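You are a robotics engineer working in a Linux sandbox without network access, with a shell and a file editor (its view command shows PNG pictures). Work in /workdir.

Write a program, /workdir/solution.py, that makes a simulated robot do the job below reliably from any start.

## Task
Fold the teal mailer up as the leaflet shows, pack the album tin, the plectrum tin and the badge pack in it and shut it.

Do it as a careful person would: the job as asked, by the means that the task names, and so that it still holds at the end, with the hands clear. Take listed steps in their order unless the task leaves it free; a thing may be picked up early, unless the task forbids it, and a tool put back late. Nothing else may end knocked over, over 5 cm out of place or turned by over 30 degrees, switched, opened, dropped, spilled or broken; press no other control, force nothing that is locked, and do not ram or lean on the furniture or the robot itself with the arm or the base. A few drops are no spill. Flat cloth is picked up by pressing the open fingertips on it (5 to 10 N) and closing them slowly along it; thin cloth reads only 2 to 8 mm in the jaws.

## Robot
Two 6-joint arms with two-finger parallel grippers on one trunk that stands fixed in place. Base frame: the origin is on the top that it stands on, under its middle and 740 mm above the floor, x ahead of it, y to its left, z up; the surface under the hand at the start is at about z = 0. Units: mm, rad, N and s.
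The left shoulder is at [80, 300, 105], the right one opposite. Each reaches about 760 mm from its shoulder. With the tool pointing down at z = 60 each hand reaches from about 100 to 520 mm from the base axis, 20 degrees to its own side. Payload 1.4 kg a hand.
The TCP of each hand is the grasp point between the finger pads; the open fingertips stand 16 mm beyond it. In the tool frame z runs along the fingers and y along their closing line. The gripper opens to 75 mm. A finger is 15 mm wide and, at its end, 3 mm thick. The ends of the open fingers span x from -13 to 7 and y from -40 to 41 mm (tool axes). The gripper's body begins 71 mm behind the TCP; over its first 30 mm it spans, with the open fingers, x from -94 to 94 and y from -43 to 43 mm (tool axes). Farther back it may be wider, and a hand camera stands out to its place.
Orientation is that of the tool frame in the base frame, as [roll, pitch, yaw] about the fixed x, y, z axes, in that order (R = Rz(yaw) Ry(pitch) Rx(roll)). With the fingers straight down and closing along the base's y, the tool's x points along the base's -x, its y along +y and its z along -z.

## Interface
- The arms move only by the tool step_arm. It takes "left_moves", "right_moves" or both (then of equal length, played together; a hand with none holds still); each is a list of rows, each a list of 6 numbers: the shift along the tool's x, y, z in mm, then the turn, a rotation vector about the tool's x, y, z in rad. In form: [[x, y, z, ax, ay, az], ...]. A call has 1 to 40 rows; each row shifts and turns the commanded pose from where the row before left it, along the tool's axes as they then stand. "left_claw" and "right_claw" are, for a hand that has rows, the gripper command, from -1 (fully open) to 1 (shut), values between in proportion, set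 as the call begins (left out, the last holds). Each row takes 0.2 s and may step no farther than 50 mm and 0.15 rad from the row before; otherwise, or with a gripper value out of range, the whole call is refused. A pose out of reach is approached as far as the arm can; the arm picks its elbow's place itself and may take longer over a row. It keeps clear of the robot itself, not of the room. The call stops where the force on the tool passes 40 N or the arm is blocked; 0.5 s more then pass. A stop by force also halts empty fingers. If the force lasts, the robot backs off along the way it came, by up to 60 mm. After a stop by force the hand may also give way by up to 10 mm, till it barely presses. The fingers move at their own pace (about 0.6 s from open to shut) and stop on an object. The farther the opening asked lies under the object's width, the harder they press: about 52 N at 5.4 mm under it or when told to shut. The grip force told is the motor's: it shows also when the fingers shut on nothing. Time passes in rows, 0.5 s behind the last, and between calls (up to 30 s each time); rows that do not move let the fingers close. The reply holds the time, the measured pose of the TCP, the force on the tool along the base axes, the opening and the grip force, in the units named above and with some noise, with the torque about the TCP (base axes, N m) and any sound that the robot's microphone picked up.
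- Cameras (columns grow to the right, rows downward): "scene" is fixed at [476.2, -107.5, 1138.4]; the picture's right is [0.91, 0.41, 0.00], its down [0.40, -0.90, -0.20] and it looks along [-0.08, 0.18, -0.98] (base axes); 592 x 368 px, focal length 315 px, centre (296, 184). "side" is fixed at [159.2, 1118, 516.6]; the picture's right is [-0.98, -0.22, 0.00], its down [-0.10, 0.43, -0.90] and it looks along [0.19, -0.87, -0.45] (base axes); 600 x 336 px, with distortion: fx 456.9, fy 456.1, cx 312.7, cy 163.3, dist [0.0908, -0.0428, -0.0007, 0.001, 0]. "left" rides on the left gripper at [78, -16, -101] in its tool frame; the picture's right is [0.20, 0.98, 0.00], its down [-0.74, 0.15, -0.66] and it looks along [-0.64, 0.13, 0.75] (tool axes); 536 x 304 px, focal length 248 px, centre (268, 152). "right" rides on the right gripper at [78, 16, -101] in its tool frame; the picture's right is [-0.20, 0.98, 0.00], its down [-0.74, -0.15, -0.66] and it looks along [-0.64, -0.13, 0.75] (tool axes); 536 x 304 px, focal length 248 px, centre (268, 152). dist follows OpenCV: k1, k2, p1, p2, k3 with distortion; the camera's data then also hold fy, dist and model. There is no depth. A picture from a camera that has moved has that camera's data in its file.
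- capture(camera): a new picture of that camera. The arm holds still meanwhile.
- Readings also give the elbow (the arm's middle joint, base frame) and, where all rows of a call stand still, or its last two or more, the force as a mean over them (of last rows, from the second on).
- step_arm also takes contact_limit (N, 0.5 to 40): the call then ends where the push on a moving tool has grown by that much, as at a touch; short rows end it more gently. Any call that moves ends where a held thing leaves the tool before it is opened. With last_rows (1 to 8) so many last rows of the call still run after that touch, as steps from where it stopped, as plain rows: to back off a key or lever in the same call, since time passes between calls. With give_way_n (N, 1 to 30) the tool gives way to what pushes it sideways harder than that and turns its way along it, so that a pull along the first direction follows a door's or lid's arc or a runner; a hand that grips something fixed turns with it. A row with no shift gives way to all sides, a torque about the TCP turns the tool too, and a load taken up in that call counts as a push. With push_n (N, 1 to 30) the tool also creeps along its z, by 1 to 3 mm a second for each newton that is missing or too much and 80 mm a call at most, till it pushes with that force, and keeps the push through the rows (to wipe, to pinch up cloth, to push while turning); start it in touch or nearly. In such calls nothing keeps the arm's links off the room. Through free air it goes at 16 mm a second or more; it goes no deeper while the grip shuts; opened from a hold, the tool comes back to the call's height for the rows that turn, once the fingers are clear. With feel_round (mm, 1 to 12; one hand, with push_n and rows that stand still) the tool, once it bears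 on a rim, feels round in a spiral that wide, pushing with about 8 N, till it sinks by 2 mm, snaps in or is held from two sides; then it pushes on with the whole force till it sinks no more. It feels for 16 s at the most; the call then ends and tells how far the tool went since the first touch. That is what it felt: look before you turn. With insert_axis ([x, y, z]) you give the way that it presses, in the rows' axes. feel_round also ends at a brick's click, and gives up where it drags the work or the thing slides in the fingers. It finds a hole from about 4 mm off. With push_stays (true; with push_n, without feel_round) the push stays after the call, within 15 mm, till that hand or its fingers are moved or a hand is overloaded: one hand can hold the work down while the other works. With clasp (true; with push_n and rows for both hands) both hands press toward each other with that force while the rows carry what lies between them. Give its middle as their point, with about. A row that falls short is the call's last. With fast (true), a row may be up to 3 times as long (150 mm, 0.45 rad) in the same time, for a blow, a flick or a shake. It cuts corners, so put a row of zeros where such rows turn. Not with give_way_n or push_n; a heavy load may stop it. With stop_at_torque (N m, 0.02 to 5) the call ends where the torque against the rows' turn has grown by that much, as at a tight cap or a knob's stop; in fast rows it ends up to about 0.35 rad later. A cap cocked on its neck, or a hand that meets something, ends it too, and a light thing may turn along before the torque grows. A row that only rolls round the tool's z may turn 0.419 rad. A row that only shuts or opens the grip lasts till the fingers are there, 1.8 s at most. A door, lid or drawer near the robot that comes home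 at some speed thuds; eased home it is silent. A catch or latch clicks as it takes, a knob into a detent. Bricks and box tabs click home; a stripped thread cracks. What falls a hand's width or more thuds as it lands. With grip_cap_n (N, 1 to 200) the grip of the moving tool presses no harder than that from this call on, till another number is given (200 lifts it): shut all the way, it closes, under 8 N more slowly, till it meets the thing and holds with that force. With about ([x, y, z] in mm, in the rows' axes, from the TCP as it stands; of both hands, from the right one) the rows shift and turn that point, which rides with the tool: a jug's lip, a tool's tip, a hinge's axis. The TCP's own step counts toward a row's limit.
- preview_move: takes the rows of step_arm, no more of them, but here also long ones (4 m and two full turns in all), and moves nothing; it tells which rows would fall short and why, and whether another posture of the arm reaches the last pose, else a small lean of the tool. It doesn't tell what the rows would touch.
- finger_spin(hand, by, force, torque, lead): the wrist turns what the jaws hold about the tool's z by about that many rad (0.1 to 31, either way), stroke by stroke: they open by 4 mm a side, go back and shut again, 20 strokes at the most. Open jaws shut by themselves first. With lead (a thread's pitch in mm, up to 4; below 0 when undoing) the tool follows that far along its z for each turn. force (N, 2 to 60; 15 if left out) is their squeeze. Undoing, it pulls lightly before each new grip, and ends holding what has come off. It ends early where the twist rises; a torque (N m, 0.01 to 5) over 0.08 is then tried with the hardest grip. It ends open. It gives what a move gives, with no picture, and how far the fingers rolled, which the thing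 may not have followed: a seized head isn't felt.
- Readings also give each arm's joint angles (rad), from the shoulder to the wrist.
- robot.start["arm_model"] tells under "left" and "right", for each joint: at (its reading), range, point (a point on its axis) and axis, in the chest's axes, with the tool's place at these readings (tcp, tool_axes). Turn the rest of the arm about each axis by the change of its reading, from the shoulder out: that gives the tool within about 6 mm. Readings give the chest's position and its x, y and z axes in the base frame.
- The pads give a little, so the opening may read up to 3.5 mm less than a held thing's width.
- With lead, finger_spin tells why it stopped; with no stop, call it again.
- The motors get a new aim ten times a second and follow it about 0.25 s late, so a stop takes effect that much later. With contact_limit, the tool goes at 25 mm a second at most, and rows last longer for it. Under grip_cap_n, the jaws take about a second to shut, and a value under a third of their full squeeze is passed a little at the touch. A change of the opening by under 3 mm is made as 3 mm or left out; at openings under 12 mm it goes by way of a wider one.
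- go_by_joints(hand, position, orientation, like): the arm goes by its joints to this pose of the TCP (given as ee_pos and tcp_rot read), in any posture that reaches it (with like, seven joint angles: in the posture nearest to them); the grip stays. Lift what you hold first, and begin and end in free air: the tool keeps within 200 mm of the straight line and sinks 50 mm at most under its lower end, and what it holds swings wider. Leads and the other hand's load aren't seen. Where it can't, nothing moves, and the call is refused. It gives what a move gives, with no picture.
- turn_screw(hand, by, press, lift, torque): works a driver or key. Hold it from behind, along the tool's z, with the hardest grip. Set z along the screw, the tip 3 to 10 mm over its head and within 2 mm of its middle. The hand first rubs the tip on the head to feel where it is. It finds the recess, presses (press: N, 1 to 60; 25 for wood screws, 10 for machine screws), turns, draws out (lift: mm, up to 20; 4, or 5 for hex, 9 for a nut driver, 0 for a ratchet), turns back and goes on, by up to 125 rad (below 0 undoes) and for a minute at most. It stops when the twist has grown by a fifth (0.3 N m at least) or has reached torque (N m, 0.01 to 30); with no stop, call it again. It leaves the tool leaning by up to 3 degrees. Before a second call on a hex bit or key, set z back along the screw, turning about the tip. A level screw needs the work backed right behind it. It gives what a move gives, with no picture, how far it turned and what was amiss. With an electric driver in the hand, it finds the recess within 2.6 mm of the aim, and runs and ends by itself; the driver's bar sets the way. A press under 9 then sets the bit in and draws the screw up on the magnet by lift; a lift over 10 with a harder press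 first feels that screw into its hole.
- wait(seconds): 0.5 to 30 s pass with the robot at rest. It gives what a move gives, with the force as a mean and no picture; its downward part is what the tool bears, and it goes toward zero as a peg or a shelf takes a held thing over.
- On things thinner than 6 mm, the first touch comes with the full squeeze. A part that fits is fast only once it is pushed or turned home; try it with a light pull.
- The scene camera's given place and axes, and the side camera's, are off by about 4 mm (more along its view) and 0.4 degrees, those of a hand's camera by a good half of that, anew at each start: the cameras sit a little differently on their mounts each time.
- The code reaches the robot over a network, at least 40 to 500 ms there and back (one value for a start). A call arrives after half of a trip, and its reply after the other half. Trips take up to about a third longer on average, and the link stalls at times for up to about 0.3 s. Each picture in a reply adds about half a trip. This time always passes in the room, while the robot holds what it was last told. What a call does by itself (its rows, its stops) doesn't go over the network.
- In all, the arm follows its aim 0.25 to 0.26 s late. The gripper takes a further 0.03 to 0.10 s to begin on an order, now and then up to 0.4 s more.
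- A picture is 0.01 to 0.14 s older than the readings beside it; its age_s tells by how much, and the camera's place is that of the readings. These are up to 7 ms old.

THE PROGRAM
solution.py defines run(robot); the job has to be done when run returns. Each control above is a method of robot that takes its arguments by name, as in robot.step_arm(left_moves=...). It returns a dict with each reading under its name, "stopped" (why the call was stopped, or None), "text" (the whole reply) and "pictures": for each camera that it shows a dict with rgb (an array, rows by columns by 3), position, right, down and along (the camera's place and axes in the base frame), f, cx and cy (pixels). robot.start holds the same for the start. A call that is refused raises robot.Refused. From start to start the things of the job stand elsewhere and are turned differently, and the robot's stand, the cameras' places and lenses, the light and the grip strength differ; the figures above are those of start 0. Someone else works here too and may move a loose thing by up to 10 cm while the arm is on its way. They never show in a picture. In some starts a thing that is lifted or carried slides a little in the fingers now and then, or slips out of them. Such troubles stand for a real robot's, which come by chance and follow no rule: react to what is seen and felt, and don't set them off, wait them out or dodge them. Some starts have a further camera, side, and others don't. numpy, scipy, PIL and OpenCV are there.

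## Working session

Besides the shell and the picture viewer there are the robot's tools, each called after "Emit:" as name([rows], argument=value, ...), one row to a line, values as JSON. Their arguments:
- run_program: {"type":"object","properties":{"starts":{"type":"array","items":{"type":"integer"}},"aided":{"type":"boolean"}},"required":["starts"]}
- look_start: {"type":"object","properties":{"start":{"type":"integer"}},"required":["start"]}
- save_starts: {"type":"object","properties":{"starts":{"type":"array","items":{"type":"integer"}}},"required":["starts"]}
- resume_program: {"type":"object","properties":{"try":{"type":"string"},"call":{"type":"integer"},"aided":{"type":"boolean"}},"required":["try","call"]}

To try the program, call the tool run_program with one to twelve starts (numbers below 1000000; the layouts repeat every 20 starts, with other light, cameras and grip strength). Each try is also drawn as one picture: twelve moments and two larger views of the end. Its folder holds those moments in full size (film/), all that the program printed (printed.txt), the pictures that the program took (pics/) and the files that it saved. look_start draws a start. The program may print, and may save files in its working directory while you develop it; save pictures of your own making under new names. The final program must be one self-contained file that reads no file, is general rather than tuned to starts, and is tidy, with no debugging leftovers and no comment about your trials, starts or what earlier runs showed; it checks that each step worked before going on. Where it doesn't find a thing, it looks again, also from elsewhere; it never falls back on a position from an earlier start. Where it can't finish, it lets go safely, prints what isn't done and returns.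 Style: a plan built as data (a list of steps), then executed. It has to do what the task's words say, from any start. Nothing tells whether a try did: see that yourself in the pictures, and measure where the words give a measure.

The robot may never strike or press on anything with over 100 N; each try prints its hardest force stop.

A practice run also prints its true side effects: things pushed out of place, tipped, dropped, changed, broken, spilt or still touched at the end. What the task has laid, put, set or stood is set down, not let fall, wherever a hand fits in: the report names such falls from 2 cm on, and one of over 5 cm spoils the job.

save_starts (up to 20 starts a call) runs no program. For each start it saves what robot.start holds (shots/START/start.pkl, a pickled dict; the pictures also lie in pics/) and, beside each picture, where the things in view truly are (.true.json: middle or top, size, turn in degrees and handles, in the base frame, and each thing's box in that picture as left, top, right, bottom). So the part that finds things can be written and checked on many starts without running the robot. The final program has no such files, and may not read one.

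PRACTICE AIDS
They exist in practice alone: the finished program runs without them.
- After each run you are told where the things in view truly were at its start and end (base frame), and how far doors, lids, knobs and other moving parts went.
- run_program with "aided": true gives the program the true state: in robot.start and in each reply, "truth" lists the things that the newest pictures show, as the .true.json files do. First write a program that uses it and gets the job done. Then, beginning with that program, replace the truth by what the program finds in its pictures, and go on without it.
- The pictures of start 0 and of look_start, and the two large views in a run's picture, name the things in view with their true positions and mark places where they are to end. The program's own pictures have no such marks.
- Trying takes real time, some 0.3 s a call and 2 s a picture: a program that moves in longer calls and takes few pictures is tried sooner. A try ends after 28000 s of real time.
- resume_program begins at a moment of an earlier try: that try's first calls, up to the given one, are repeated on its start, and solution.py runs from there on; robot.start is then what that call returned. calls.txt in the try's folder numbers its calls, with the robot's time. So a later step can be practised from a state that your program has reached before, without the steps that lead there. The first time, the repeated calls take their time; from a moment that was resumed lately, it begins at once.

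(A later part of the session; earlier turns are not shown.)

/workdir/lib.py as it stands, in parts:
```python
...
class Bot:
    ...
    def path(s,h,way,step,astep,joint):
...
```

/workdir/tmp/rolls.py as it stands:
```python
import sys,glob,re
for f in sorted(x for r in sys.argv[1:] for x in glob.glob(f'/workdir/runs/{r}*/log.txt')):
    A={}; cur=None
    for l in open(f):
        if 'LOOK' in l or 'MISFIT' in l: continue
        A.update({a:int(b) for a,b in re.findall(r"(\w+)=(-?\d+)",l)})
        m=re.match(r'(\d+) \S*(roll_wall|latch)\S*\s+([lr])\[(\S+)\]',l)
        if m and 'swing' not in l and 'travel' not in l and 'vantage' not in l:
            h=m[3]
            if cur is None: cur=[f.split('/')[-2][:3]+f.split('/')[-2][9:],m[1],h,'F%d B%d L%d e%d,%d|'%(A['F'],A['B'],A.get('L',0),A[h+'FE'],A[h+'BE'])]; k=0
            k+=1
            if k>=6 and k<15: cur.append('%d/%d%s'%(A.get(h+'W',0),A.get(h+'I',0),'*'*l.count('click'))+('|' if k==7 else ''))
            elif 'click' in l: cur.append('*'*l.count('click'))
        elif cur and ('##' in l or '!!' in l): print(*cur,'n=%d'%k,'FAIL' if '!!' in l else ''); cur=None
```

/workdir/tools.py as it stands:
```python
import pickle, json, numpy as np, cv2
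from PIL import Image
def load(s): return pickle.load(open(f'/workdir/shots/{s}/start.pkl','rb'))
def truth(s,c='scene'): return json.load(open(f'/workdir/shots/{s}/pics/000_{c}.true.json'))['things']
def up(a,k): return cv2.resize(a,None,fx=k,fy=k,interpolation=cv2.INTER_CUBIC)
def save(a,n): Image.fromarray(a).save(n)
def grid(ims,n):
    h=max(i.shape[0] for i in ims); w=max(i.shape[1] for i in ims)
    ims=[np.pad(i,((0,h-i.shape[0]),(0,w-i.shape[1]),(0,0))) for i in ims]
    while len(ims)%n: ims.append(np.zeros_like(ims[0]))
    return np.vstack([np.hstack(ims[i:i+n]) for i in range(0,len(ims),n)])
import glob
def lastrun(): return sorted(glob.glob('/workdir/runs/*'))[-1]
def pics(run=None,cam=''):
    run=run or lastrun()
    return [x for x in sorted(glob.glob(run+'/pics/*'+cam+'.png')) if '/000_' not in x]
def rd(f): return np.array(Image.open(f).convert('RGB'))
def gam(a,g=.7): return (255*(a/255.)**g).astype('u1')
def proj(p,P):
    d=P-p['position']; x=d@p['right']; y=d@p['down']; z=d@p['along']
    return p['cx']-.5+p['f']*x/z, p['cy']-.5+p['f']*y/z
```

```bash
cd /workdir; cat src/a_geom.py src/b_arm.py; cat dev.py; cat L V
```

```text
"""Folds the teal mailer up as its leaflet shows, packs the three things in it and shuts it.

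The cameras fit a model of the mailer, a tree of stiff panels, to the edges that they see; the same
fit finds out by how much the arms' readings are off. All handling is laid out in the mailer's own
frame. PLAN, at the end, lists the steps. Each step looks at what it did and is tried again if need be.
Lengths are in mm, forces in N and angles in degrees, but those of joints in rad.
"""
import contextlib
import copy
import itertools
import re
from collections import namedtuple

import cv2
import numpy as np
from scipy.linalg import block_diag
from scipy.spatial.distance import cdist
from scipy.spatial.transform import Rotation

X, Y, Z = np.eye(3)
HANDS = ('left', 'right')
SIDE = {'left': -1, 'right': 1}
OTHER = {'left': 'right', 'right': 'left'}


class Trouble(Exception):
    """Something did not go as it should."""


class Slip(Trouble):
    """What the hand carried has left it."""


class Bump(Trouble):
    """The robot stopped because a hand met too much force."""


# ---------------------------------------------------------------- small geometry

def vec(*a):
    return np.array(a, float)


def unit(v):
    return np.asarray(v, float) / np.linalg.norm(v)


def cs(deg):
    return np.cos(np.radians(deg)), np.sin(np.radians(deg))


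def wrap(deg):
    return (deg + 180) % 360 - 180


def turned(rotvec):
    return cv2.Rodrigues(np.asarray(rotvec, float))[0]


def rotvec(R):
    return Rotation.from_matrix(R).as_rotvec()


def rx(deg):
    return turned(X * np.radians(deg))


def ry(deg):
    return turned(Y * np.radians(deg))


def rz(deg):
    return turned(Z * np.radians(deg))


def squared_up(M):
    U, _, V = np.linalg.svd(M)
    return U @ V


def apart(a, b):
    return np.linalg.norm(np.subtract(a, b), axis=-1)


def rect(x0, x1, y0, y1):
    return [(x0, y0), (x1, y0), (x1, y1), (x0, y1)]


class Slab:
    """A convex outline in its own plane z = 0, given a thickness."""

    def __init__(self, outline, thickness):
        corners = np.array([(x, y, 0) for x, y in outline], float)
        if cv2.contourArea(corners[:, :2].astype(np.float32), True) < 0:
            corners = corners[::-1]
        self.corners = corners
        self.sides = np.roll(corners, -1, 0) - corners
        self.outward = np.array([unit(np.cross(side, Z)) for side in self.sides])
        self.limits = (self.outward * corners).sum(1)
        padded = np.arange(10) % len(corners)
        self.face_normals = np.vstack([Z, -Z, self.outward[padded]])
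        self.face_limits = np.r_[thickness / 2, thickness / 2, self.limits[padded]]


class Solids:
    """Slabs placed in the room, each given as (slab, rotation, shift)."""

    def __init__(self, placed):
        self.normals = np.array([slab.face_normals @ R.T for slab, R, _ in placed])
        self.limits = np.array([slab.face_limits + slab.face_normals @ R.T @ t for slab, R, t in placed])

    def along_normals(self, vectors):
        return (vectors @ self.normals.reshape(-1, 3).T).reshape(len(vectors), *self.limits.shape)

    def distance(self, points):
        beyond = self.along_normals(points) - self.limits
        return np.hypot(np.maximum(beyond[..., :2].max(2), 0), np.maximum(beyond[..., 2:].max(2), 0)).min(1)

    def first_hit(self, eye, rays):
        """How far along each ray the nearest slab begins."""
        rate = self.along_normals(rays) + 1e-12
        reach = (self.limits - self.normals @ eye) / rate
        enter, leave = np.where(rate < 0, reach, 0).max(2), np.where(rate > 0, reach, np.inf).min(2)
        return np.where(enter < leave, enter, np.inf).min(1)


# ---------------------------------------------------------------- the mailer
# Mailer frame: origin under the middle of its floor, X to its right, Y toward the lid, Z up.

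CARD = 3


def panel_table():
    """name: (parent, a point on the crease, the way from the crease into the panel, flat outline)"""
    ear = [(95, 62.5), (148, 62.5), (148, 114), (125, 127), (95, 129)]
    wing = [(87, 135), (100, 136), (117, 144), (134, 160), (150, 181), (150, 216), (87, 239)]
    tuck = [(-81, 246.6), (81, 246.6), (81, 298), (76, 308), (66, 313), (-66, 313), (-76, 308), (-81, 298)]
    table = {'floor': (None, (0, 0), (0, 1), rect(-98.3, 98.3, -59, 59)),
             'front': ('floor', (0, -59), (0, -1), rect(-95, 95, -131.5, -59)),
             'back': ('floor', (0, 59), (0, 1), rect(-95, 95, 59, 131.8)),
             'lid': ('back', (0, 131.8), (0, 1), rect(-87, 87, 131.8, 246.6)),
             'tuck': ('lid', (0, 246.6), (0, 1), tuck)}
    for hand, s in SIDE.items():
        for name, parent, outline in (('front ear', 'front', [(x, -y) for x, y in ear]), ('back ear', 'back', ear),
                                      ('wing', 'lid', wing), ('outer', 'floor', rect(98.3, 171.3, -59, 59)),
                                      ('top', hand + ' outer', rect(171.3, 178, -57, 57)),
                                      ('inner', hand + ' top', [(178, -56), (249, -53), (249, 53), (178, 56)])):
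            table[hand + ' ' + name] = (parent, (s * outline[0][0], 0), (s, 0), [(s * x, y) for x, y in outline])
    return table


class Panel(Slab):
    """One stiff piece of card, with points along its edges for the cameras to look for."""

    def __init__(self, name, table):
        self.parent, crease, away, outline = table[name]
        super().__init__(outline, CARD)
        self.crease, self.away = vec(*crease, 0), vec(*away, 0)
        self.axis = np.cross(self.away, Z)
        self.length = ((self.corners - self.crease) @ self.away).max()
        creases = [vec(*c, 0) for n, (parent, c, _, _) in table.items() if parent and name in (n, parent)]
        rows = []
        for corner, side, out, limit in zip(self.corners, self.sides, self.outward, self.limits):
            is_cut = not any(abs(out @ c - limit) < .1 and abs(out @ unit(c)) > .999 for c in creases)
            count = int(np.linalg.norm(side) / 6)
            rows += [(*(corner + side * (i + .5) / count), *out, is_cut) for i in range(count)]
        rows = np.array(rows)
        self.points, self.normals, self.cut = rows[:, :3], rows[:, 3:6], rows[:, 6] > 0
        self.hangs_on = []
        while table[name][0]:
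            self.hangs_on.append(name)
            name = table[name][0]


PANELS = {name: Panel(name, panel_table()) for name in panel_table()}
CREASES = list(PANELS)[1:]
SWUNG = np.array([[name in panel.hangs_on for name in CREASES] for panel in PANELS.values()])


class Mailer:
    """Where the mailer lies and the angle of each crease; frames take each flat panel to its place."""

    def __init__(self, place, axes, angles):
        self.place, self.axes, self.angles = place, axes, angles
        self.frames = {'floor': (axes, place + axes @ Z * CARD / 2)}
        for name in CREASES:
            panel = PANELS[name]
            R, t = self.frames[panel.parent]
            fold = turned(panel.axis * np.radians(angles[name]))
            self.frames[name] = (R @ fold, t + R @ (panel.crease - fold @ panel.crease))
        self.slabs = [(PANELS[name], R, t) for name, (R, t) in self.frames.items()]

    @property
    def yaw(self):
        return np.degrees(np.arctan2(self.axes[1, 0], self.axes[0, 0]))

    def folded(self, angles):
        return Mailer(self.place, self.axes, self.angles | angles)

    def moved(self, shift, turn=0):
        return Mailer(self.place + shift, rz(turn) @ self.axes, self.angles)


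# ---------------------------------------------------------------- arm kinematics

JOINTS = [0, 1, 3, 4, 5, 6]
STIFFNESS = vec(80, 80, 80, 10, 10, 10)                   # N m / rad
FRICTION = np.radians([.2, .63, .48, .46, .46, .36])      # by so much a joint stops short of its aim
BACKLASH = np.radians([.16, .02, 0, .04, .06, .05])       # and by so much more than it reads
LEVERS = vec(400, 400, 300, 200, 200, 100)                # about how far a rad of each joint moves the hand
TIP = vec(0, 0, 16)
OPEN = 75


def hand_balls(hand, opening):
    """Balls (x, y, z, radius) in the tool frame that stand for the fingers, the palm and the camera."""
    balls = []
    for height, flare, radius in ((3, 5, 3.5), (11, 10, 4.5), (20, 16, 5.5), (31, 23, 7), (44, 31, 9), (60, 44, 12)):
        for x in np.linspace(9 - radius, -flare, 2 + height // 18):
            balls += [(x, s * (opening / 2 + radius - 2), 16 - height, radius) for s in (-1, 1)]
    balls += [(x, y, -74, 19) for x in (-78, -53, -28, -4) for y in (-29, 0, 29)]
    balls += [(-42, 0, z, 34) for z in (-110, -145, -180)] + [(-76, 0, -100, 22)]
    return np.array(balls + [(x, 16 * SIDE[hand] * x / 84, -112, r) for x, r in ((10, 14), (40, 12), (84, 23))])


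class Arm:
    def __init__(self, model, chest):
        self.zero = np.array(model['at'])[JOINTS]
        self.range = np.array(model['range'])[JOINTS]
        self.points = np.array(model['point'])[JOINTS] + chest
        self.axes = np.array([unit(model['axis'][i]) for i in JOINTS])
        self.tcp = np.array(model['tcp']) + chest
        self.tool = squared_up(np.array(model['tool_axes']).T)
        self.base = self.points[0] * (1, 1, 0)

    def off_by(self, errors):
        """The same arm with its six joints' zeros, its base's place and its base's axes off."""
        arm, turn = copy.copy(self), turned(errors[9:12])
        arm.zero, arm.axes, arm.tool = self.zero - errors[:6], self.axes @ turn.T, turn @ self.tool
        arm.points, arm.tcp = ((p - self.base) @ turn.T + self.base + errors[6:9] for p in (self.points, self.tcp))
        return arm

    def chain(self, q):
        """The tool's place and axes, and each joint's point and axis."""
        R, t, points, axes = np.eye(3), np.zeros(3), [], []
        for point, axis, change in zip(self.points, self.axes, q - self.zero):
            points.append(R @ point + t)
            axes.append(R @ axis)
            step = turned(axis * change)
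            t, R = t + R @ (point - step @ point), R @ step
        return R @ self.tcp + t, R @ self.tool, np.array(points), np.array(axes)

    def pose(self, q):
        return self.chain(q)[:2]

    def jacobian(self, q, point):
        _, _, points, axes = self.chain(q)
        return np.vstack([np.cross(axes, point - points).T, axes.T])

    def solve(self, place, R, q, rounds=40, point=np.zeros(3)):
        """Joint angles that give the tool these axes and bring its point to place, sought from q on, and by how
        many mm the hand misses that. At a joint's end the axes give way rather than the place."""
        low, high = self.range[:, 0] + .05, self.range[:, 1] - .05
        for _ in range(rounds):
            p0, R0, points, axes = self.chain(q)
            shift, turn = place - p0 - R0 @ point, cv2.Rodrigues(R @ R0.T)[0][:, 0]
            miss = np.hypot(np.linalg.norm(shift), 200 * np.linalg.norm(turn))
            if miss < .2:
                break
            J, error = np.vstack([np.cross(axes, p0 + R0 @ point - points).T, 70 * axes.T]), np.r_[shift, 70 * turn]
            step = J.T @ np.linalg.solve(J @ J.T + 25 * np.eye(6), error)
            if (held := (q <= low) & (step < 0) | (q >= high) & (step > 0)).any():
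                J[:, held] = 0
                step = J.T @ np.linalg.solve(J @ J.T + 25 * np.eye(6), error)
            if np.abs(step).max() < 1e-4:
                break
            q = np.clip(q + step * min(1, .5 / np.abs(step).max()), low, high)
        return q, miss

    def posture(self, place, R, point=np.zeros(3)):
        """The same in the usual posture."""
        bearing = np.arctan2(*(place - self.base)[1::-1])
        camera = np.radians(wrap(np.degrees(np.arctan2(R[1, 0], R[0, 0]) - bearing) + 180))
        tries = []
        for roll in (np.clip(camera, -1.5, 1.5), -np.clip(camera, -1.5, 1.5), 0):
            tries.append(self.solve(place, R, np.r_[-bearing, self.zero[1:5], roll], 25, point))
            if tries[-1][1] < .5:
                break
        return min(tries, key=lambda found: found[1])

    def margin(self, q):
        return min((q - self.range[:, 0]).min(), (self.range[:, 1] - q).min())

    def balls(self, q, hand):
        """The hand's balls in the room, followed by twelve along the links."""
        p, R, joints, _ = self.chain(q)
        spine = np.array([a + (b - a) * f for a, b in (joints[1:3], joints[2:4]) for f in (0, .2, .4, .6, .8)])
        centres = np.vstack([p + hand[:, :3] @ R.T, spine, joints[3:5]])
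        return centres, np.concatenate([hand[:, 3], np.full(12, 44.)])
"""dev harness: logs truth beside belief, saves state at step starts, resumes."""
import os
os.environ['OMP_NUM_THREADS']=os.environ['OPENBLAS_NUM_THREADS']='1'
import sys,glob,time,traceback,inspect as _insp
import core
from dbg import *
cv2.setNumThreads(1)
try:
    import threadpoolctl; threadpoolctl.threadpool_limits(1)
except Exception: pass
class Spy:
    def __init__(s,robot): s.r=robot; s.start=robot.start; s.n=0; s.true=None; s.T={}; s.t=robot.start['t']; s.f=open('log.txt','a',buffering=1); s.rig=None; s.Refused=robot.Refused; s.lastang={}; s.take(robot.start)
    def take(s,r):
        s.t=r.get('t',s.t)
        if 'truth' in r:
            s.true=true_mailer(r['truth'],s.true); s.T.update({t['name']:t for t in r['truth']})
    def log(s,*a): print(s.n,*a,file=s.f)
    def angs(s,changed=True):
        if s.true is None: return ''
        A={k:round(v) for k,v in s.true.angles.items()}; o=' '.join(f'{SHORT[k]}={v}' for k,v in A.items() if (abs(v-s.lastang.get(k,0))>=2 if changed else abs(v)>1))
        pose=(*s.true.place.round(),round(s.true.yaw))
        if not changed or np.abs(np.subtract(pose,s.lastang.get('pose',(0,0,0,0)))).max()>=2: o+=' @%d,%d,%d,%d'%pose; s.lastang['pose']=pose
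        s.lastang.update({k:v for k,v in A.items() if abs(v-s.lastang.get(k,0))>=2}); return o
    def where(s):
        return '>'.join(f.function for f in _insp.stack(0)[::-1] if f.filename.endswith('core.py') and f.function not in ('perform','play','move','go','both','move_both','journey','push','<lambda>','glance','picture'))
    def step_arm(s,**k):
        r=s.r.step_arm(**k); s.n+=1; s.take(r); rig=s.rig; o=''
        for h in HANDS:
            if h+'_moves' in k:
                H=rig.hands[h]; A=rig.belief.arm(h); p,R=A.pose(H.read_joints(r)); p1,R1=A.pose(H.q); M=rig.frame()[1]
                f=lambda v:','.join('%.0f'%x for x in v)
                o+=f" {h[0]}[{f(rig.local(p+R@TIP))}] e[{f((p+R@TIP-p1-R1@TIP)@M)}] F[{f(np.array(r[h+'_wrist_force'])@M)}]"+(f" w{r[h+'_gripper_width']:.1f}/{r[h+'_gripper_force']:.0f}" if h+'_claw' in k or 'grip_cap_n' in k else '')
        g=cmd_gap(rig)
        if g<15: o+=' GAP%.0f'%g
        o+=near(rig,{h:len(k[h+'_moves']) for h in HANDS if h+'_moves' in k})
        ex=[l for l in r['text'].split('\n') if not l.startswith(('t:','left_','right_','chest','left joints','right joints'))]
        s.log(s.where().split('>',1)[-1][-34:],o,s.angs(),*ex); return r
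    def capture(s,**k):
        r=s.r.capture(**k); s.n+=1; s.take(r); return r
    def __getattr__(s,n):
        def f(**k): r=getattr(s.r,n)(**k); s.n+=1; s.take(r); s.log('   CALL',n,k.get('hand')); return r
        return f
_absorb=Belief.absorb; SPY=None
def absorb(self,views,watch):
    pre=(self.mean.copy(),self.cov.copy()); t0=time.process_time(); ok=_absorb(self,views,watch); s=SPY; m=self.mailer(); o=''
    if s.true is not None:
        o='d[%.0f,%.0f,%.1f]'%(*(m.place-s.true.place)[:2],wrap(m.yaw-s.true.yaw))
        o+=''.join(f" {SHORT[k]}:{m.angles[k]:.0f}/{s.true.angles[k]:.0f}"+('(%d,%d/%d%s)'%(*(self.tally@SWUNG[:,CREASES.index(k)]).ravel()[[0,2,3]],'' if self.sure_of(k) else '?') if k in (watch or {}) else '') for k in CREASES if k in (watch or {}) or abs(m.angles[k]-s.true.angles[k])>5)
    s.log('  LOOK' if ok else '  MISFIT',views[0].name,o,*['~'+SHORT[k] for k in self.misfits()])
    os.makedirs('looks',exist_ok=True)
    with open(f'looks/{s.n}.pkl','wb') as f: pickle.dump(dict(views=[{k:v for k,v in x.__dict__.items() if k not in ('excess','teal','covered')} for x in views],watch=watch,pre=pre,post=self.mean.copy(),true=s.true,arms=self.arms,ok=ok),f)
    return ok
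Belief.absorb=absorb
def go(robot,src=None,until=None,plan=None,tries=1):
    global SPY
    core.TRIES=tries
    spy=SPY=Spy(robot); first=0; plan=plan or core.PLAN; saves=[]
    if robot.start['t']>0:
        cands=[x for r in ([src] if isinstance(src,str) else src) for f in glob.glob(f'/workdir/runs/{r}*/states.pkl') for x in pickle.load(open(f,'rb'))]
        x=min(cands,key=lambda x:abs(x['t']-robot.start['t'])+np.abs(np.subtract(x['rig']['readings']['left_joint angles'],robot.start['left_joint angles'])).sum()*10)
        rig=Rig.__new__(Rig); rig.__dict__.update(x['rig']); rig.robot=spy; spy.n=x['n']; spy.true=x['true']; spy.T=x['T']; first=[x['what'].startswith(p[0]) and (p[0]==x['what'] or 'tuck' in p[0]) for p in plan].index(True); [H.__dict__.setdefault('clicks',0) for H in rig.hands.values()]
    else: rig=Rig(spy)
    spy.rig=rig; summary=[]
    core.print=lambda *a:(spy.log('!!',*a),summary.append('!%d %s'%(spy.n,' '.join(map(str,a)).split(': ',1)[-1])))
    try:
        for step in plan[first:]:
            spy.n+=0
            saves.append(copy.deepcopy(dict(what=step[0],n=spy.n,t=spy.t,true=spy.true,T=spy.T,rig={k:(v if k!='readings' else {a:b for a,b in v.items() if a!='pictures'}) for k,v in rig.__dict__.items() if k!='robot'})))
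            pickle.dump(saves,open('states.pkl','wb'))
            spy.log('##',step[0],'t=%.0f'%spy.t,spy.angs(False),*(['far',rig.far] if 'aside' in step[0] else []),time.strftime('%H:%M'))
            if step[0]==until: break
            if not perform(rig,*step): summary.append('FAILED '+step[0]); break
    except Exception:
        spy.log(traceback.format_exc()); summary.append(traceback.format_exc()[-420:])
    spy.log('## END t=%.0f cpu=%.0f'%(spy.t,time.process_time()),spy.angs(False))
    print('\n'.join(x[:110] if x[0]=='!' else x for x in summary[-4:])); print(spy.n,spy.angs(False))
def explain(rig,hand,q,opening=None):
    arm,own=rig.belief.arm(hand),rig.hands[hand].balls(opening); c,r=arm.balls(q,own); o,orr=rig.balls(OTHER[hand]); n=len(own)
    D={k:(Solids([s]).distance(c)-r).min() for k,s in [*zip(PANELS,rig.belief.mailer().slabs),*((k,i.slab()) for k,i in rig.items.items()),*zip(('pole','wall','behind','leaflet','leaflet2'),rig.fixtures)]}
    D.update(table=(c[:,2]-r).min(),other=(cdist(c,o)-r[:,None]-orr).min()-5,upper=(cdist(c[:n],c[n:n+4])-r[:n,None]-r[n:n+4]).min(),column=(apart(c[:n],arm.base+45*Z)-r[:n]-60).min())
    return {k:round(v) for k,v in sorted(D.items(),key=lambda x:x[1])[:2]}
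def cmd_gap(rig):
    B=[]
    for h in HANDS:
        H=rig.hands[h]; B.append(H.arm.balls(H.arm.solve(*H.command,H.q)[0],hand_balls(h,H.opening)))
    return (cdist(B[0][0],B[1][0])-B[0][1][:,None]-B[1][1]).min()
def part(i,n): return ('fin' if i<n-19 else 'palm' if i<n-7 else 'wrist' if i<n-3 else 'cam') if i<n else 'upper' if i<n+5 else 'fore' if i<n+10 else 'J%d'%(i-n-6)
def near(rig,moved):
    best={}; n=len(hand_balls('left',0))
    for j in range(1,max(moved.values())+1):
        B={h:rig.belief.arm(h).balls(rig.hands[h].trail[-j] if h in moved and len(rig.hands[h].trail)>=j else rig.hands[h].q,hand_balls(h,rig.hands[h].opening)) for h in HANDS}
        def note(k,D,f):
            i=np.unravel_index(D.argmin(),D.shape)
            if D[i]<best.get(k,(10,))[0]: best[k]=(D[i],f(*i))
        note('o',cdist(B['left'][0],B['right'][0])-B['left'][1][:,None]-B['right'][1],lambda a,b:'l%s-r%s'%(part(a,n),part(b,n)))
        for h in moved:
            c,r=B[h]; note(h+'s',cdist(c[:n],c[n:n+4])-r[:n,None]-r[n:n+4],lambda a,b:h[0]+part(a,n)+'-own')
            for name,f in zip(('pole','wall','behind','leaf','leaf'),rig.fixtures): note(h+name,Solids([f]).distance(c)-r,lambda a:h[0]+part(a,n)+'-'+name)
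            note(h+'tab',c[n-19:,2]-r[n-19:],lambda a:h[0]+part(a+n-19,n)+'-table')
    return ''.join(' NEAR:%s%.0f'%(w,d) for d,w in best.values())
_journey=Rig.journey
def journey(rig,hand,goal,opening=None):
    e=explain(rig,hand,goal,opening)
    if min(e.values())<8: SPY.log('   TIGHT',hand,e,rig.belief.arm(hand).pose(goal)[0].round())
    return _journey(rig,hand,goal,opening)
Rig.journey=journey

_stroke=core.stroke
def stroke(rig,clasp,turn,axes):
    SPY.log('   STROKE',[c[:2].tolist() for c,o in clasp],round(turn),[core.course(rig,c,turn)[[0,-1],:2].round().tolist() for c,o in clasp])
    return _stroke(rig,clasp,turn,axes)
core.stroke=stroke
#!/bin/bash
# L run[_startN] [from-call] [to-call] : compact log
f=$(ls -d /workdir/runs/$1 /workdir/runs/$1_* 2>/dev/null|head -1)/log.txt
awk -v a=${2:-0} -v b=${3:-99999} '($1+0>=a && $1+0<=b) || $1+0==0 && a==0' $f | grep -vE "${SKIP:-vantage  |go_home>travel}" | sed -E 's/[a-z_>]*>([a-z_]+>[a-z_]+) /\1 /; s/-0([],])/0\1/g' | cut -c1-${W:-230}
#!/usr/bin/env python
"""V run n [n..]: overlays of looks -> tmp/v.png"""
import sys,glob; sys.path.insert(0,'/workdir')
from dbg import *
def views(d):
    out=[]
    for x in d['views']:
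        v=View.__new__(View); v.__dict__.update(x); r,g,b=cv2.split(cv2.GaussianBlur(v.rgb.astype(np.float32),(0,0),.6)); v.excess=g-r-np.maximum(b-1.15*g,0)*1.5; v.teal=v.excess/(g+r+12); v.covered=None; out.append(v)
    return out
if __name__=='__main__':
    run=(glob.glob(f'/workdir/runs/{sys.argv[1]}')+glob.glob(f'/workdir/runs/{sys.argv[1]}_*'))[0]; ims=[]
    for n in sys.argv[2:]:
        d=pickle.load(open(f'{run}/looks/{n}.pkl','rb')); B=Belief(d['arms']); m=B.mailer(d['post'])
        for v in views(d):
            if v.name=='scene':
                c=v.project(m.place)[0].astype(int); im=overlay(v,m,3); x,y=np.clip(c[0]-90,0,v.size[0]-180)*3,np.clip(c[1]-70,0,v.size[1]-120)*3; ims.append(im[y:y+360,x:x+540])
            else: ims.append(cv2.resize(overlay(v,m,2),None,fx=.6,fy=.6,interpolation=cv2.INTER_AREA))
    save(grid(ims,2),'/workdir/tmp/v.png')
```

```bash
cd /workdir; ./L 064_start45 0 40; ls runs/064_start45 runs/064_start45/pics | head -60
```

```text
0 ## find the mailer t=0  @342,38,0,-79 12:27
3   LOOK scene d[4,0,-0.5]
3 ## line the cameras up t=4  @342,38,0,-79 12:27
5   LOOK left d[4,-2,-0.4]
7   LOOK left d[5,-1,-0.5]
9   LOOK left d[3,-3,-0.4]
12   LOOK right d[4,-2,-0.3]
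14   LOOK right d[4,-2,-0.2]
16   LOOK right d[5,-2,-0.2]
17 ## find the far edge of the table t=42  @342,38,0,-79 12:27
17 ## lay the things aside t=42  @342,38,0,-79 far 734.0 12:27
19 take_aim>travel  r[310,-81,74] e[-2,-1,0] F[1,3,1] w75.0/0 
21 pick  r[310,-83,3] e[-2,-1,-1] F[0,-1,2] w75.0/0 
22 pick>grip  r[311,-83,2] e[-2,-2,-2] F[0,1,4] w55.0/58 
23 pick  r[312,-82,45] e[-1,-1,-1] F[0,0,-3] 
24 put_in_row>travel  r[467,5,41] e[1,-3,-1] F[-3,-7,-2] 
25 put_in_row>set_down  r[466,6,18] e[1,-2,14] F[2,3,14] 
25 !! Trying to lay the things aside: the album tin has caught on something.
26 back_out  r[467,6,31] e[1,-2,-2] F[0,-1,-3] 
27 put_in_row>travel  r[467,6,38] e[1,-3,-3] F[1,2,-3] 
28 put_in_row>set_down  r[467,6,18] e[1,-2,15] F[2,3,12] 
28 !! Trying to lay the things aside: the album tin has caught on something.
29 back_out  r[465,5,30] e[-1,-3,-3] F[1,1,-2] 
30 put_in_row>travel  r[466,6,37] e[0,-2,-4] F[0,-1,-3] 
31 put_in_row>set_down  r[467,5,18] e[2,-3,14] F[1,2,12] 
31 !! Trying to lay the things aside: the album tin has caught on something.
31 ## END t=62 cpu=5  @342,38,0,-79
runs/064_start45:
calls.txt
film
film.png
log.txt
looks
pics
printed.txt
solution.py
states.pkl

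runs/064_start45/pics:
000_left.json
000_left.png
000_right.json
000_right.png
000_scene.json
000_scene.png
000_side.json
000_side.png
003_scene.json
003_scene.png
005_left.json
005_left.png
008_left.json
008_left.png
011_left.json
011_left.png
015_right.json
015_right.png
017_right.json
017_right.png
020_right.json
020_right.png
022_scene.json
022_scene.png
024_right.json
024_right.png
```

```bash
cd /workdir; W=170 ./L 064_start57 385 480 | head -70; ls runs/064_start57/pics | awk -F_ '$1>=395 && $1<=430' | grep png | tr '\n' ' '
```

```text
385 approach>travel  r[4,-29,116] e[4,-2,0] F[-2,1,3] 
387   LOOK right d[4,0,-0.3]
388 set_down  r[3,6,24] e[3,0,1] F[-1,-1,1] 
389 set_down>grip  r[3,6,24] e[3,-1,1] F[0,-1,2] w59.5/0  @312,-22,0,-90
390 pack  r[1,-35,116] e[1,0,0] F[4,-1,-4] L=-2
390 ## pack the badge pack t=684 F=89 B=89 L=-2 T=17 lFE=90 lBE=90 lO=90 lW=81 lI=98 rFE=90 rBE=90 rO=90 rW=81 rI=99 @312,-22,0,-90 12:49
392   LOOK right d[2,0,-0.3]
394 take_aim>travel  r[399,-26,75] e[1,2,1] F[-1,2,1] w74.5/0 
395 take_aim>travel  r[399,-26,75] e[1,2,1] F[1,2,1] w74.5/0 
398 locate>travel  r[379,-80,132] e[1,2,2] F[0,0,-1] w74.5/0 
400 take_aim>travel  r[399,-21,74] e[2,0,0] F[-1,0,1] w74.5/0 
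403 locate>travel  r[379,-81,131] e[1,2,1] F[1,0,-2] w74.5/0 
405 take_aim>travel  r[400,-21,73] e[2,0,-1] F[-1,0,1] w74.5/0 
408 locate>travel  r[378,-83,131] e[0,-1,1] F[0,0,-2] w74.5/0 
410 take_aim>travel  r[398,-20,75] e[0,1,1] F[-1,1,2] w74.5/0 
413 locate>travel  r[379,-79,132] e[1,3,2] F[1,-1,-2] w74.5/0 
415 take_aim>travel  r[398,-19,74] e[0,2,0] F[-3,0,2] w74.5/0 
418 locate>travel  r[379,-79,131] e[1,3,1] F[1,-1,-2] w74.5/0 
420 take_aim>travel  r[399,-20,74] e[1,1,0] F[0,1,1] w74.5/0 
423 locate>travel  r[379,-81,130] e[1,1,0] F[0,0,-3] w74.5/0 
424 !! Trying to pack the badge pack: the badge pack does not stay put.
428   LOOK right d[2,0,-0.2]
430 take_aim>travel  r[398,-25,75] e[0,3,1] F[1,1,0] w74.5/0 
433 locate>travel  r[378,-81,131] e[0,2,1] F[1,-1,-1] w74.5/0 
435 take_aim>travel  r[398,-21,73] e[0,0,-1] F[-1,1,1] w74.5/0 
438 locate>travel  r[377,-81,131] e[-1,2,1] F[0,1,-1] w74.5/0 
440 take_aim>travel  r[399,-20,75] e[2,1,1] F[-1,0,1] w74.5/0 
443 locate>travel  r[379,-81,131] e[1,2,1] F[2,-1,-2] w74.5/0 
445 take_aim>travel  r[400,-20,75] e[2,1,1] F[-1,-1,1] w74.5/0 
448 locate>travel  r[379,-80,131] e[1,3,1] F[1,0,-2] w74.5/0 
450 take_aim>travel  r[399,-21,75] e[1,1,1] F[-1,0,2] w74.5/0 
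453 locate>travel  r[378,-81,131] e[0,2,1] F[0,0,-3] w74.5/0 
455 take_aim>travel  r[398,-20,74] e[0,1,0] F[-2,1,1] w74.5/0 
458 locate>travel  r[379,-80,132] e[1,3,2] F[0,0,-2] w74.5/0 
459 !! Trying to pack the badge pack: the badge pack does not stay put.
463   LOOK right d[2,-1,-0.2]
465 take_aim>travel  r[398,-26,74] e[1,2,0] F[3,2,3] w74.5/0 
467 pick  r[396,-25,6] e[-1,2,2] F[1,-1,1] w65.5/0 
468 pick>grip  r[397,-25,6] e[0,3,2] F[1,0,3] w43.0/55 
469 pick  r[396,-26,46] e[0,2,1] F[-1,-1,-4] 
470 approach>travel  r[2,-25,118] e[2,-1,0] F[3,-3,0] 
471 approach>travel  r[3,-25,118] e[3,0,0] F[0,-1,0] 
473   LOOK right d[3,0,-0.4]
474 set_down  r[3,10,43] e[2,0,2] F[0,0,2] 
475 set_down>grip  r[2,8,40] e[2,-1,0] F[1,-2,1] w56.7/0 
476 pack  r[1,-32,118] e[1,0,0] F[0,1,-2] 
476 ## fold the left wing t=767 F=89 B=89 L=-2 T=17 lFE=90 lBE=90 lO=90 lW=81 lI=98 rFE=90 rBE=90 rO=90 rW=81 rI=99 @313,-22,0,-90 12:51
477 approach>travel  r[49,-59,107] e[2,1,1] F[-3,4,2] w49.0/0 
479   LOOK right d[2,-1,-0.1]
480 hold_front>pinch_front  r[48,-58,47] e[1,1,2] F[-1,0,3] 
397_right.png 398_scene.png 402_right.png 403_scene.png 404_scene.png 406_right.png 407_scene.png 412_right.png 413_scene.png 417_right.png 418_scene.png 419_scene.png 422_right.png 423_scene.png 425_right.png 427_right.png 428_scene.png 430_right.png 
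```

```bash
cd /workdir; cat > tmp/m1.py <<'E'
import cv2,sys,numpy as np
ims=[cv2.imread(f) for f in sys.argv[1:]]
h=max(i.shape[0] for i in ims); w=max(i.shape[1] for i in ims)
ims=[cv2.copyMakeBorder(i,0,h-i.shape[0],0,w-i.shape[1],0) for i in ims]
while len(ims)%2: ims.append(np.zeros_like(ims[0]))
cv2.imwrite('/workdir/tmp/v.png',np.vstack([np.hstack(ims[i:i+2]) for i in range(0,len(ims),2)]))
E
python tmp/m1.py runs/064_start45/pics/022_scene.png runs/064_start45/pics/024_right.png runs/064_start57/pics/402_right.png runs/064_start57/pics/406_right.png runs/064_start57/pics/403_scene.png runs/064_start57/pics/407_scene.png; cat runs/064_start57/calls.txt | sed -n 392,402p | cut -c1-150
```

```text
392 684.4 s capture
393 684.6 s capture
394 693.6 s step_arm
395 694.5 s step_arm
396 694.6 s capture
397 694.8 s capture
398 696.3 s step_arm
399 696.4 s capture
400 698.0 s step_arm
401 698.1 s capture
402 698.4 s capture
```

View /workdir/tmp/v.png

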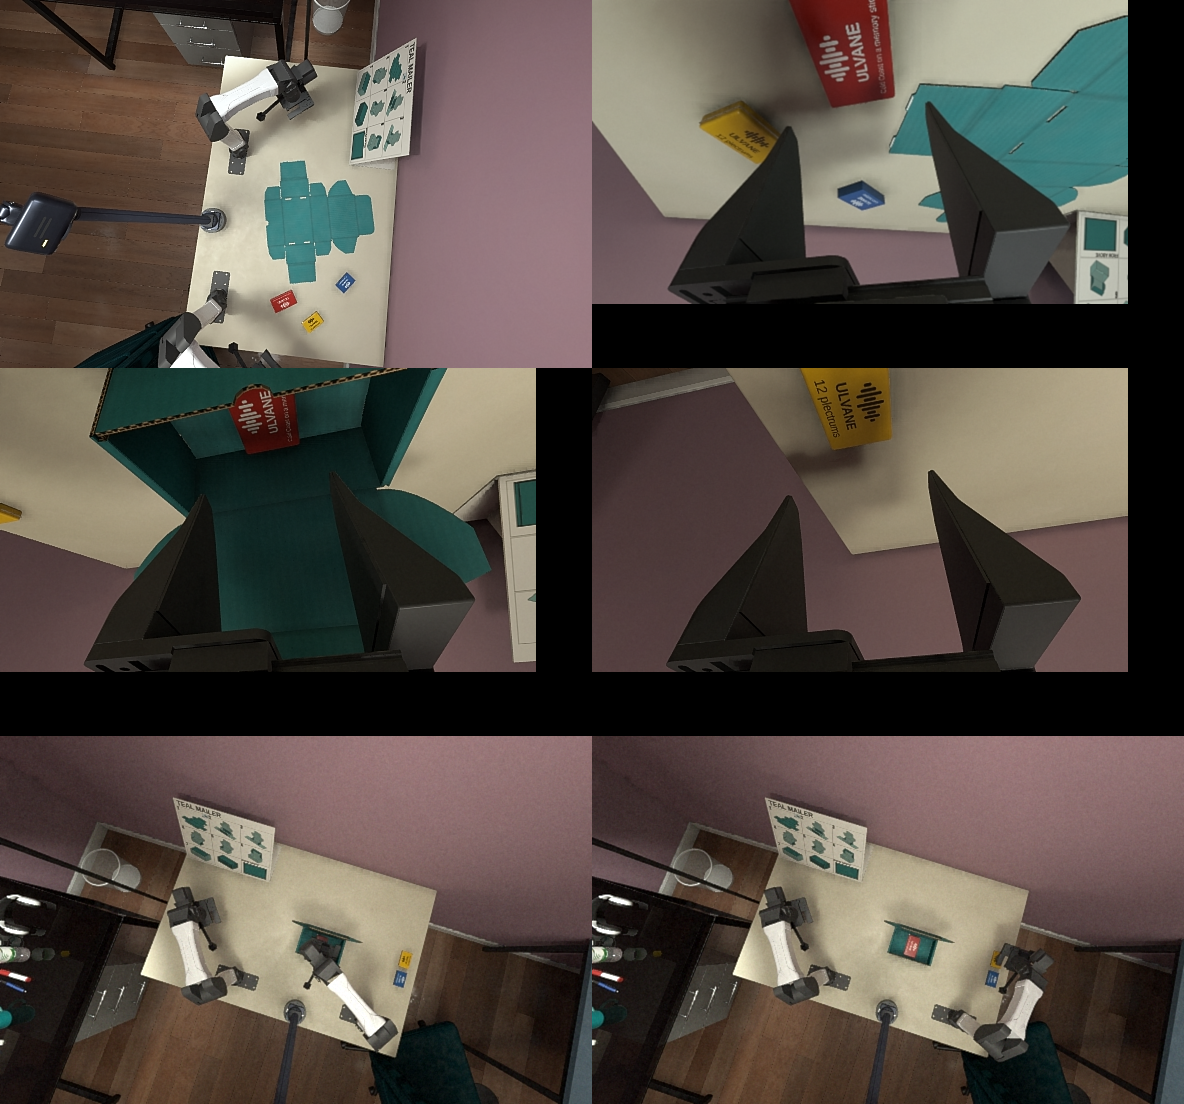

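```bash
cd /workdir; ls runs/064_start45/film; cat tmp/st.py; cat > tmp/q45.py <<'E'
import sys; sys.path.insert(0,'/workdir'); sys.path.insert(0,'/workdir/tmp')
from dbg import *
S=pickle.load(open('/workdir/runs/064_start45/states.pkl','rb'))
x=S[-1]
for k,i in x['rig']['items'].items(): print(k,i.centre.round(),round(i.yaw),x['T'][k])
E
python tmp/q45.py; python tmp/m1.py $(ls runs/064_start45/film/*.png | tail -4)
```

```text
00_0s.png
01_4s.png
02_14s.png
03_19s.png
04_29s.png
05_38s.png
06_38s.png
07_42s.png
08_49s.png
09_55s.png
10_60s.png
11_62s.png
import sys,glob; sys.path.insert(0,'/workdir')
from dbg import *
def state(run,what):
    x=[x for x in pickle.load(open((glob.glob(f'/workdir/runs/{run}/states.pkl')+glob.glob(f'/workdir/runs/{run}_*/states.pkl'))[0],'rb')) if x['what'].startswith(what)][-1]
    rig=Rig.__new__(Rig); rig.__dict__.update(x['rig']); return rig,x['true']
album tin [ 322. -285.    8.] 31 {'name': 'album tin', 'centre': [323.0, -285.0, 8.0], 'size': [95.0, 56.0, 16.0], 'yaw': -149.0, 'tilt': 0, 'foot_top_z': [0.0, 16.0]}
plectrum tin [ 445. -353.    8.] 47 {'name': 'plectrum tin', 'centre': [446.0, -351.0, 8.0], 'size': [75.0, 48.0, 16.0], 'yaw': 43.0, 'tilt': 0, 'foot_top_z': [0.0, 16.0]}
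badge pack [ 563. -191.    8.] 51 {'name': 'badge pack', 'centre': [560.0, -186.0, 8.0], 'size': [70.0, 45.0, 16.0], 'yaw': -127.0, 'tilt': 0, 'foot_top_z': [0.0, 16.0]}
```

View /workdir/tmp/v.png

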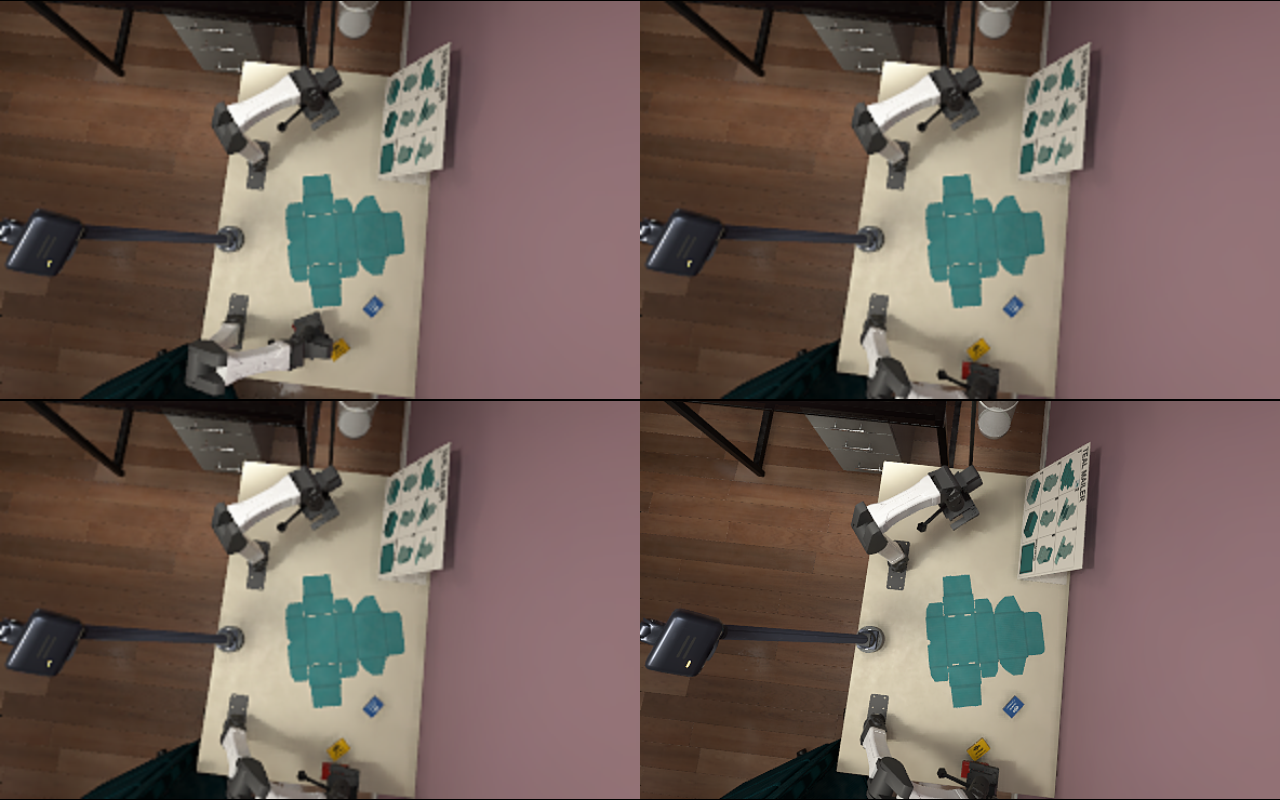

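```bash
cd /workdir; python tmp/rolls.py 064 2>&1 | cut -c1-200 | head -40; grep -h '!!' runs/064_*/log.txt | cut -d' ' -f2- | sort | uniq -c; grep -ho 'NEAR:[a-zA-Z0-9]*-[a-zA-Z]*-\?[0-9]*' runs/064_*/log.txt | sed -E 's/NEAR:([a-zA-Z0-9]*-[a-zA-Z]*[A-Za-z])(-?[0-9]+)/\1 \2/' | awk '{n[$1]++; if(!($1 in m)||$2<m[$1])m[$1]=$2} END{for(k in n)print k,n[k],m[k]}' | sort
```

```text
06444 365 r F84 B89 L0 e87,90| 80/12 95/58| 68/112 68/112 68/112 68/112 68/112 70/112 70/110 ** n=41 
06444 426 l F88 B88 L0 e85,89| 81/12 98/57| 74/106 74/106 76/106 78/102 81/99** 81/99 81/99 n=15 
06447 351 r F85 B89 L1 e89,90| 82/12 96/57| 70/110 70/110 72/108 77/103 81/99** 81/99 81/99 n=15 
06447 386 l F87 B88 L1 e85,90| 77/12 98/56| 68/112 68/112 68/112 78/102 82/98** 82/98 82/98 n=15 
06450 288 r F84 B89 L1 e85,89| 83/12 93/63| 69/111 69/111 69/111 69/111 80/100** 80/100 80/100 n=15 
06450 323 l F88 B87 L1 e86,88| 80/12 98/53| 72/109 72/109 72/107 74/107 81/99** 81/99 81/99 n=15 
06452 289 r F84 B90 L0 e86,89| 83/12 96/58| 72/108 72/108 72/108 77/103 82/98** 82/98 82/98 n=15 
06452 324 l F87 B88 L0 e84,83| 78/12 98/53| 70/110 70/110 70/110 80/100** 80/100 80/100 80/100 n=14 
06454 355 r F85 B89 L1 e88,90| 82/11 98/55| 69/111 69/111 69/111 75/105 80/100** 80/100 80/100 n=15 
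06454 390 l F87 B88 L1 e86,89| 79/12 98/55| 74/106 74/106 74/106 76/104 81/100** 81/100 81/100 n=15 
06455 308 r F84 B87 L0 e88,89| 82/12 95/60| 69/111 69/111 71/111 78/102 82/98** 82/98 82/98 n=15 
06455 355 l F87 B87 L-2 e88,90| 79/12 98/52| 68/112 68/112 70/110 78/102 81/99** 81/99 81/99 n=15 
06456 293 r F86 B89 L0 e87,90| 80/12 98/52| 69/111 69/111 69/111 78/102 81/99** 81/99 81/99 n=15 
06456 324 l F87 B88 L0 e88,88| 83/12 98/57| 73/107 73/107 75/107 80/100** 80/100 80/100 80/100 n=14 
06457 307 r F85 B88 L0 e88,90| 79/12 98/53| 71/109 71/109 71/109 81/99** 81/99 81/99 81/99 n=14 
06457 340 l F87 B88 L0 e88,88| 80/12 98/56| 74/106 74/106 74/106 81/99** 81/99 81/99 81/99 n=14 
06458 346 r F84 B90 L-3 e88,89| 79/12 98/56| 72/108 72/108 74/106 79/101 82/99** 82/99 82/99 n=15 
06458 410 l F88 B89 L-5 e87,88| 76/13 98/54| 72/109 72/107 72/107 75/105 81/100** 81/100 81/100 n=15 
06459 324 r F85 B88 L0 e85,90| 78/12 97/55| 71/109 71/109 71/109 79/101 82/99** 82/99 82/99 n=15 
06459 362 l F87 B88 L0 e86,89| 79/12 98/56| 75/105 75/105 77/105 80/100** 80/100 80/100 80/100 n=14 
      3 !! Trying to lay the things aside: the album tin has caught on something.
      2 !! Trying to pack the badge pack: the badge pack does not stay put.
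      2 !! Trying to pack the plectrum tin: the plectrum tin does not stay put.
lJ5-pole 2 -3
lcam-behind 3 -1
lcam-rpalm 41 2
lpalm-leaf 11 3
lpalm-rpalm 1 2
rJ5-pole 9 6
rcam-pole 2 4
rfore-behind 1 8
```

```bash
cd /workdir; for s in 42 44 47 50 52 54 55 56 57 58 59; do echo "$s: $(grep -c MISFIT runs/064_start$s/log.txt) misfit; $(grep -c 'STROKE' runs/064_start$s/log.txt) strokes; $(grep -cE 'stopped|Stopped' runs/064_start$s/log.txt) stops; $(grep -c 'out of reach' runs/064_start$s/log.txt) short; steps: $(grep '##' runs/064_start$s/log.txt | awk '{printf "%d ", $1-p; p=$1}')"; done; W=200 ./L 064_start50 | grep -E '##' | tail -9 | cut -c1-60,130-200
```

```text
42: 0 misfit; 1 strokes; 0 stops; 0 short; steps: 0 3 14 0 36 8 
44: 0 misfit; 9 strokes; 0 stops; 0 short; steps: 0 3 14 0 33 110 18 21 37 37 27 10 10 15 10 66 35 19 15 15 12 12 18 9 2 
47: 0 misfit; 9 strokes; 1 stops; 0 short; steps: 0 3 14 0 39 101 18 24 40 21 27 10 10 15 10 39 35 18 16 19 12 8 15 9 2 
50: 1 misfit; 4 strokes; 1 stops; 0 short; steps: 0 3 14 0 36 44 18 21 40 21 27 10 10 15 10 39 35 17 15 15 12 11 23 15 2 
52: 0 misfit; 1 strokes; 1 stops; 0 short; steps: 0 3 14 0 38 11 18 21 40 36 28 20 10 18 10 42 34 15 14 16 12 11 23 10 2 
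54: 0 misfit; 9 strokes; 1 stops; 0 short; steps: 0 3 14 2 42 102 18 24 38 21 27 10 10 15 10 39 35 16 15 15 12 11 18 9 2 
55: 0 misfit; 4 strokes; 1 stops; 0 short; steps: 0 3 14 0 33 44 18 24 40 22 27 10 10 15 19 49 47 16 17 16 12 11 17 9 2 
56: 0 misfit; 3 strokes; 0 stops; 0 short; steps: 0 3 14 0 43 33 18 21 37 21 30 10 13 15 10 45 30 16 15 16 12 12 18 9 2 
57: 0 misfit; 5 strokes; 1 stops; 0 short; steps: 0 3 14 0 42 55 18 21 40 24 27 10 10 14 10 38 33 16 15 86 12 11 41 9 2 
58: 0 misfit; 7 strokes; 1 stops; 0 short; steps: 0 3 14 0 36 79 18 21 40 44 27 10 10 15 10 39 64 16 15 17 12 11 16 9 2 
59: 0 misfit; 7 strokes; 0 stops; 0 short; steps: 0 3 14 0 35 77 18 24 38 21 27 10 13 15 10 39 37 16 90 17 12 11 18 24 2 
343 ## pack the album tin t=575 F=89 B=88 T=20 lFE=90 lBE=90:46
360 ## pack the plectrum tin t=607 F=89 B=89 T=19 lFE=90 lBE 12:47
375 ## pack the badge pack t=637 F=89 B=89 T=19 lFE=90 lBE=92:48
390 ## fold the left wing t=668 F=89 B=89 L=-2 T=19 lFE=90 l92 12:49
402 ## fold the right wing t=688 F=90 B=89 T=19 lFE=90 lBE=9,0,-91 12:49
413 ## tuck the flap in t=708 F=90 B=91 L=41 T=18 lFE=90 lBE @322,-26,1,-89 12:50
436 ## shut the lid t=739 F=89 B=91 L=68 T=104 lFE=90 lBE=9030,-22,0,-87 12:51
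451 ## take the hands away t=766 F=89 B=91 L=91 T=88 lFE=90 100 @314,11,0,-109 12:52
453 ## END t=774 cpu=56 F=89 B=91 L=91 T=88 lFE=90 lBE=90 lW11,0,-109
```

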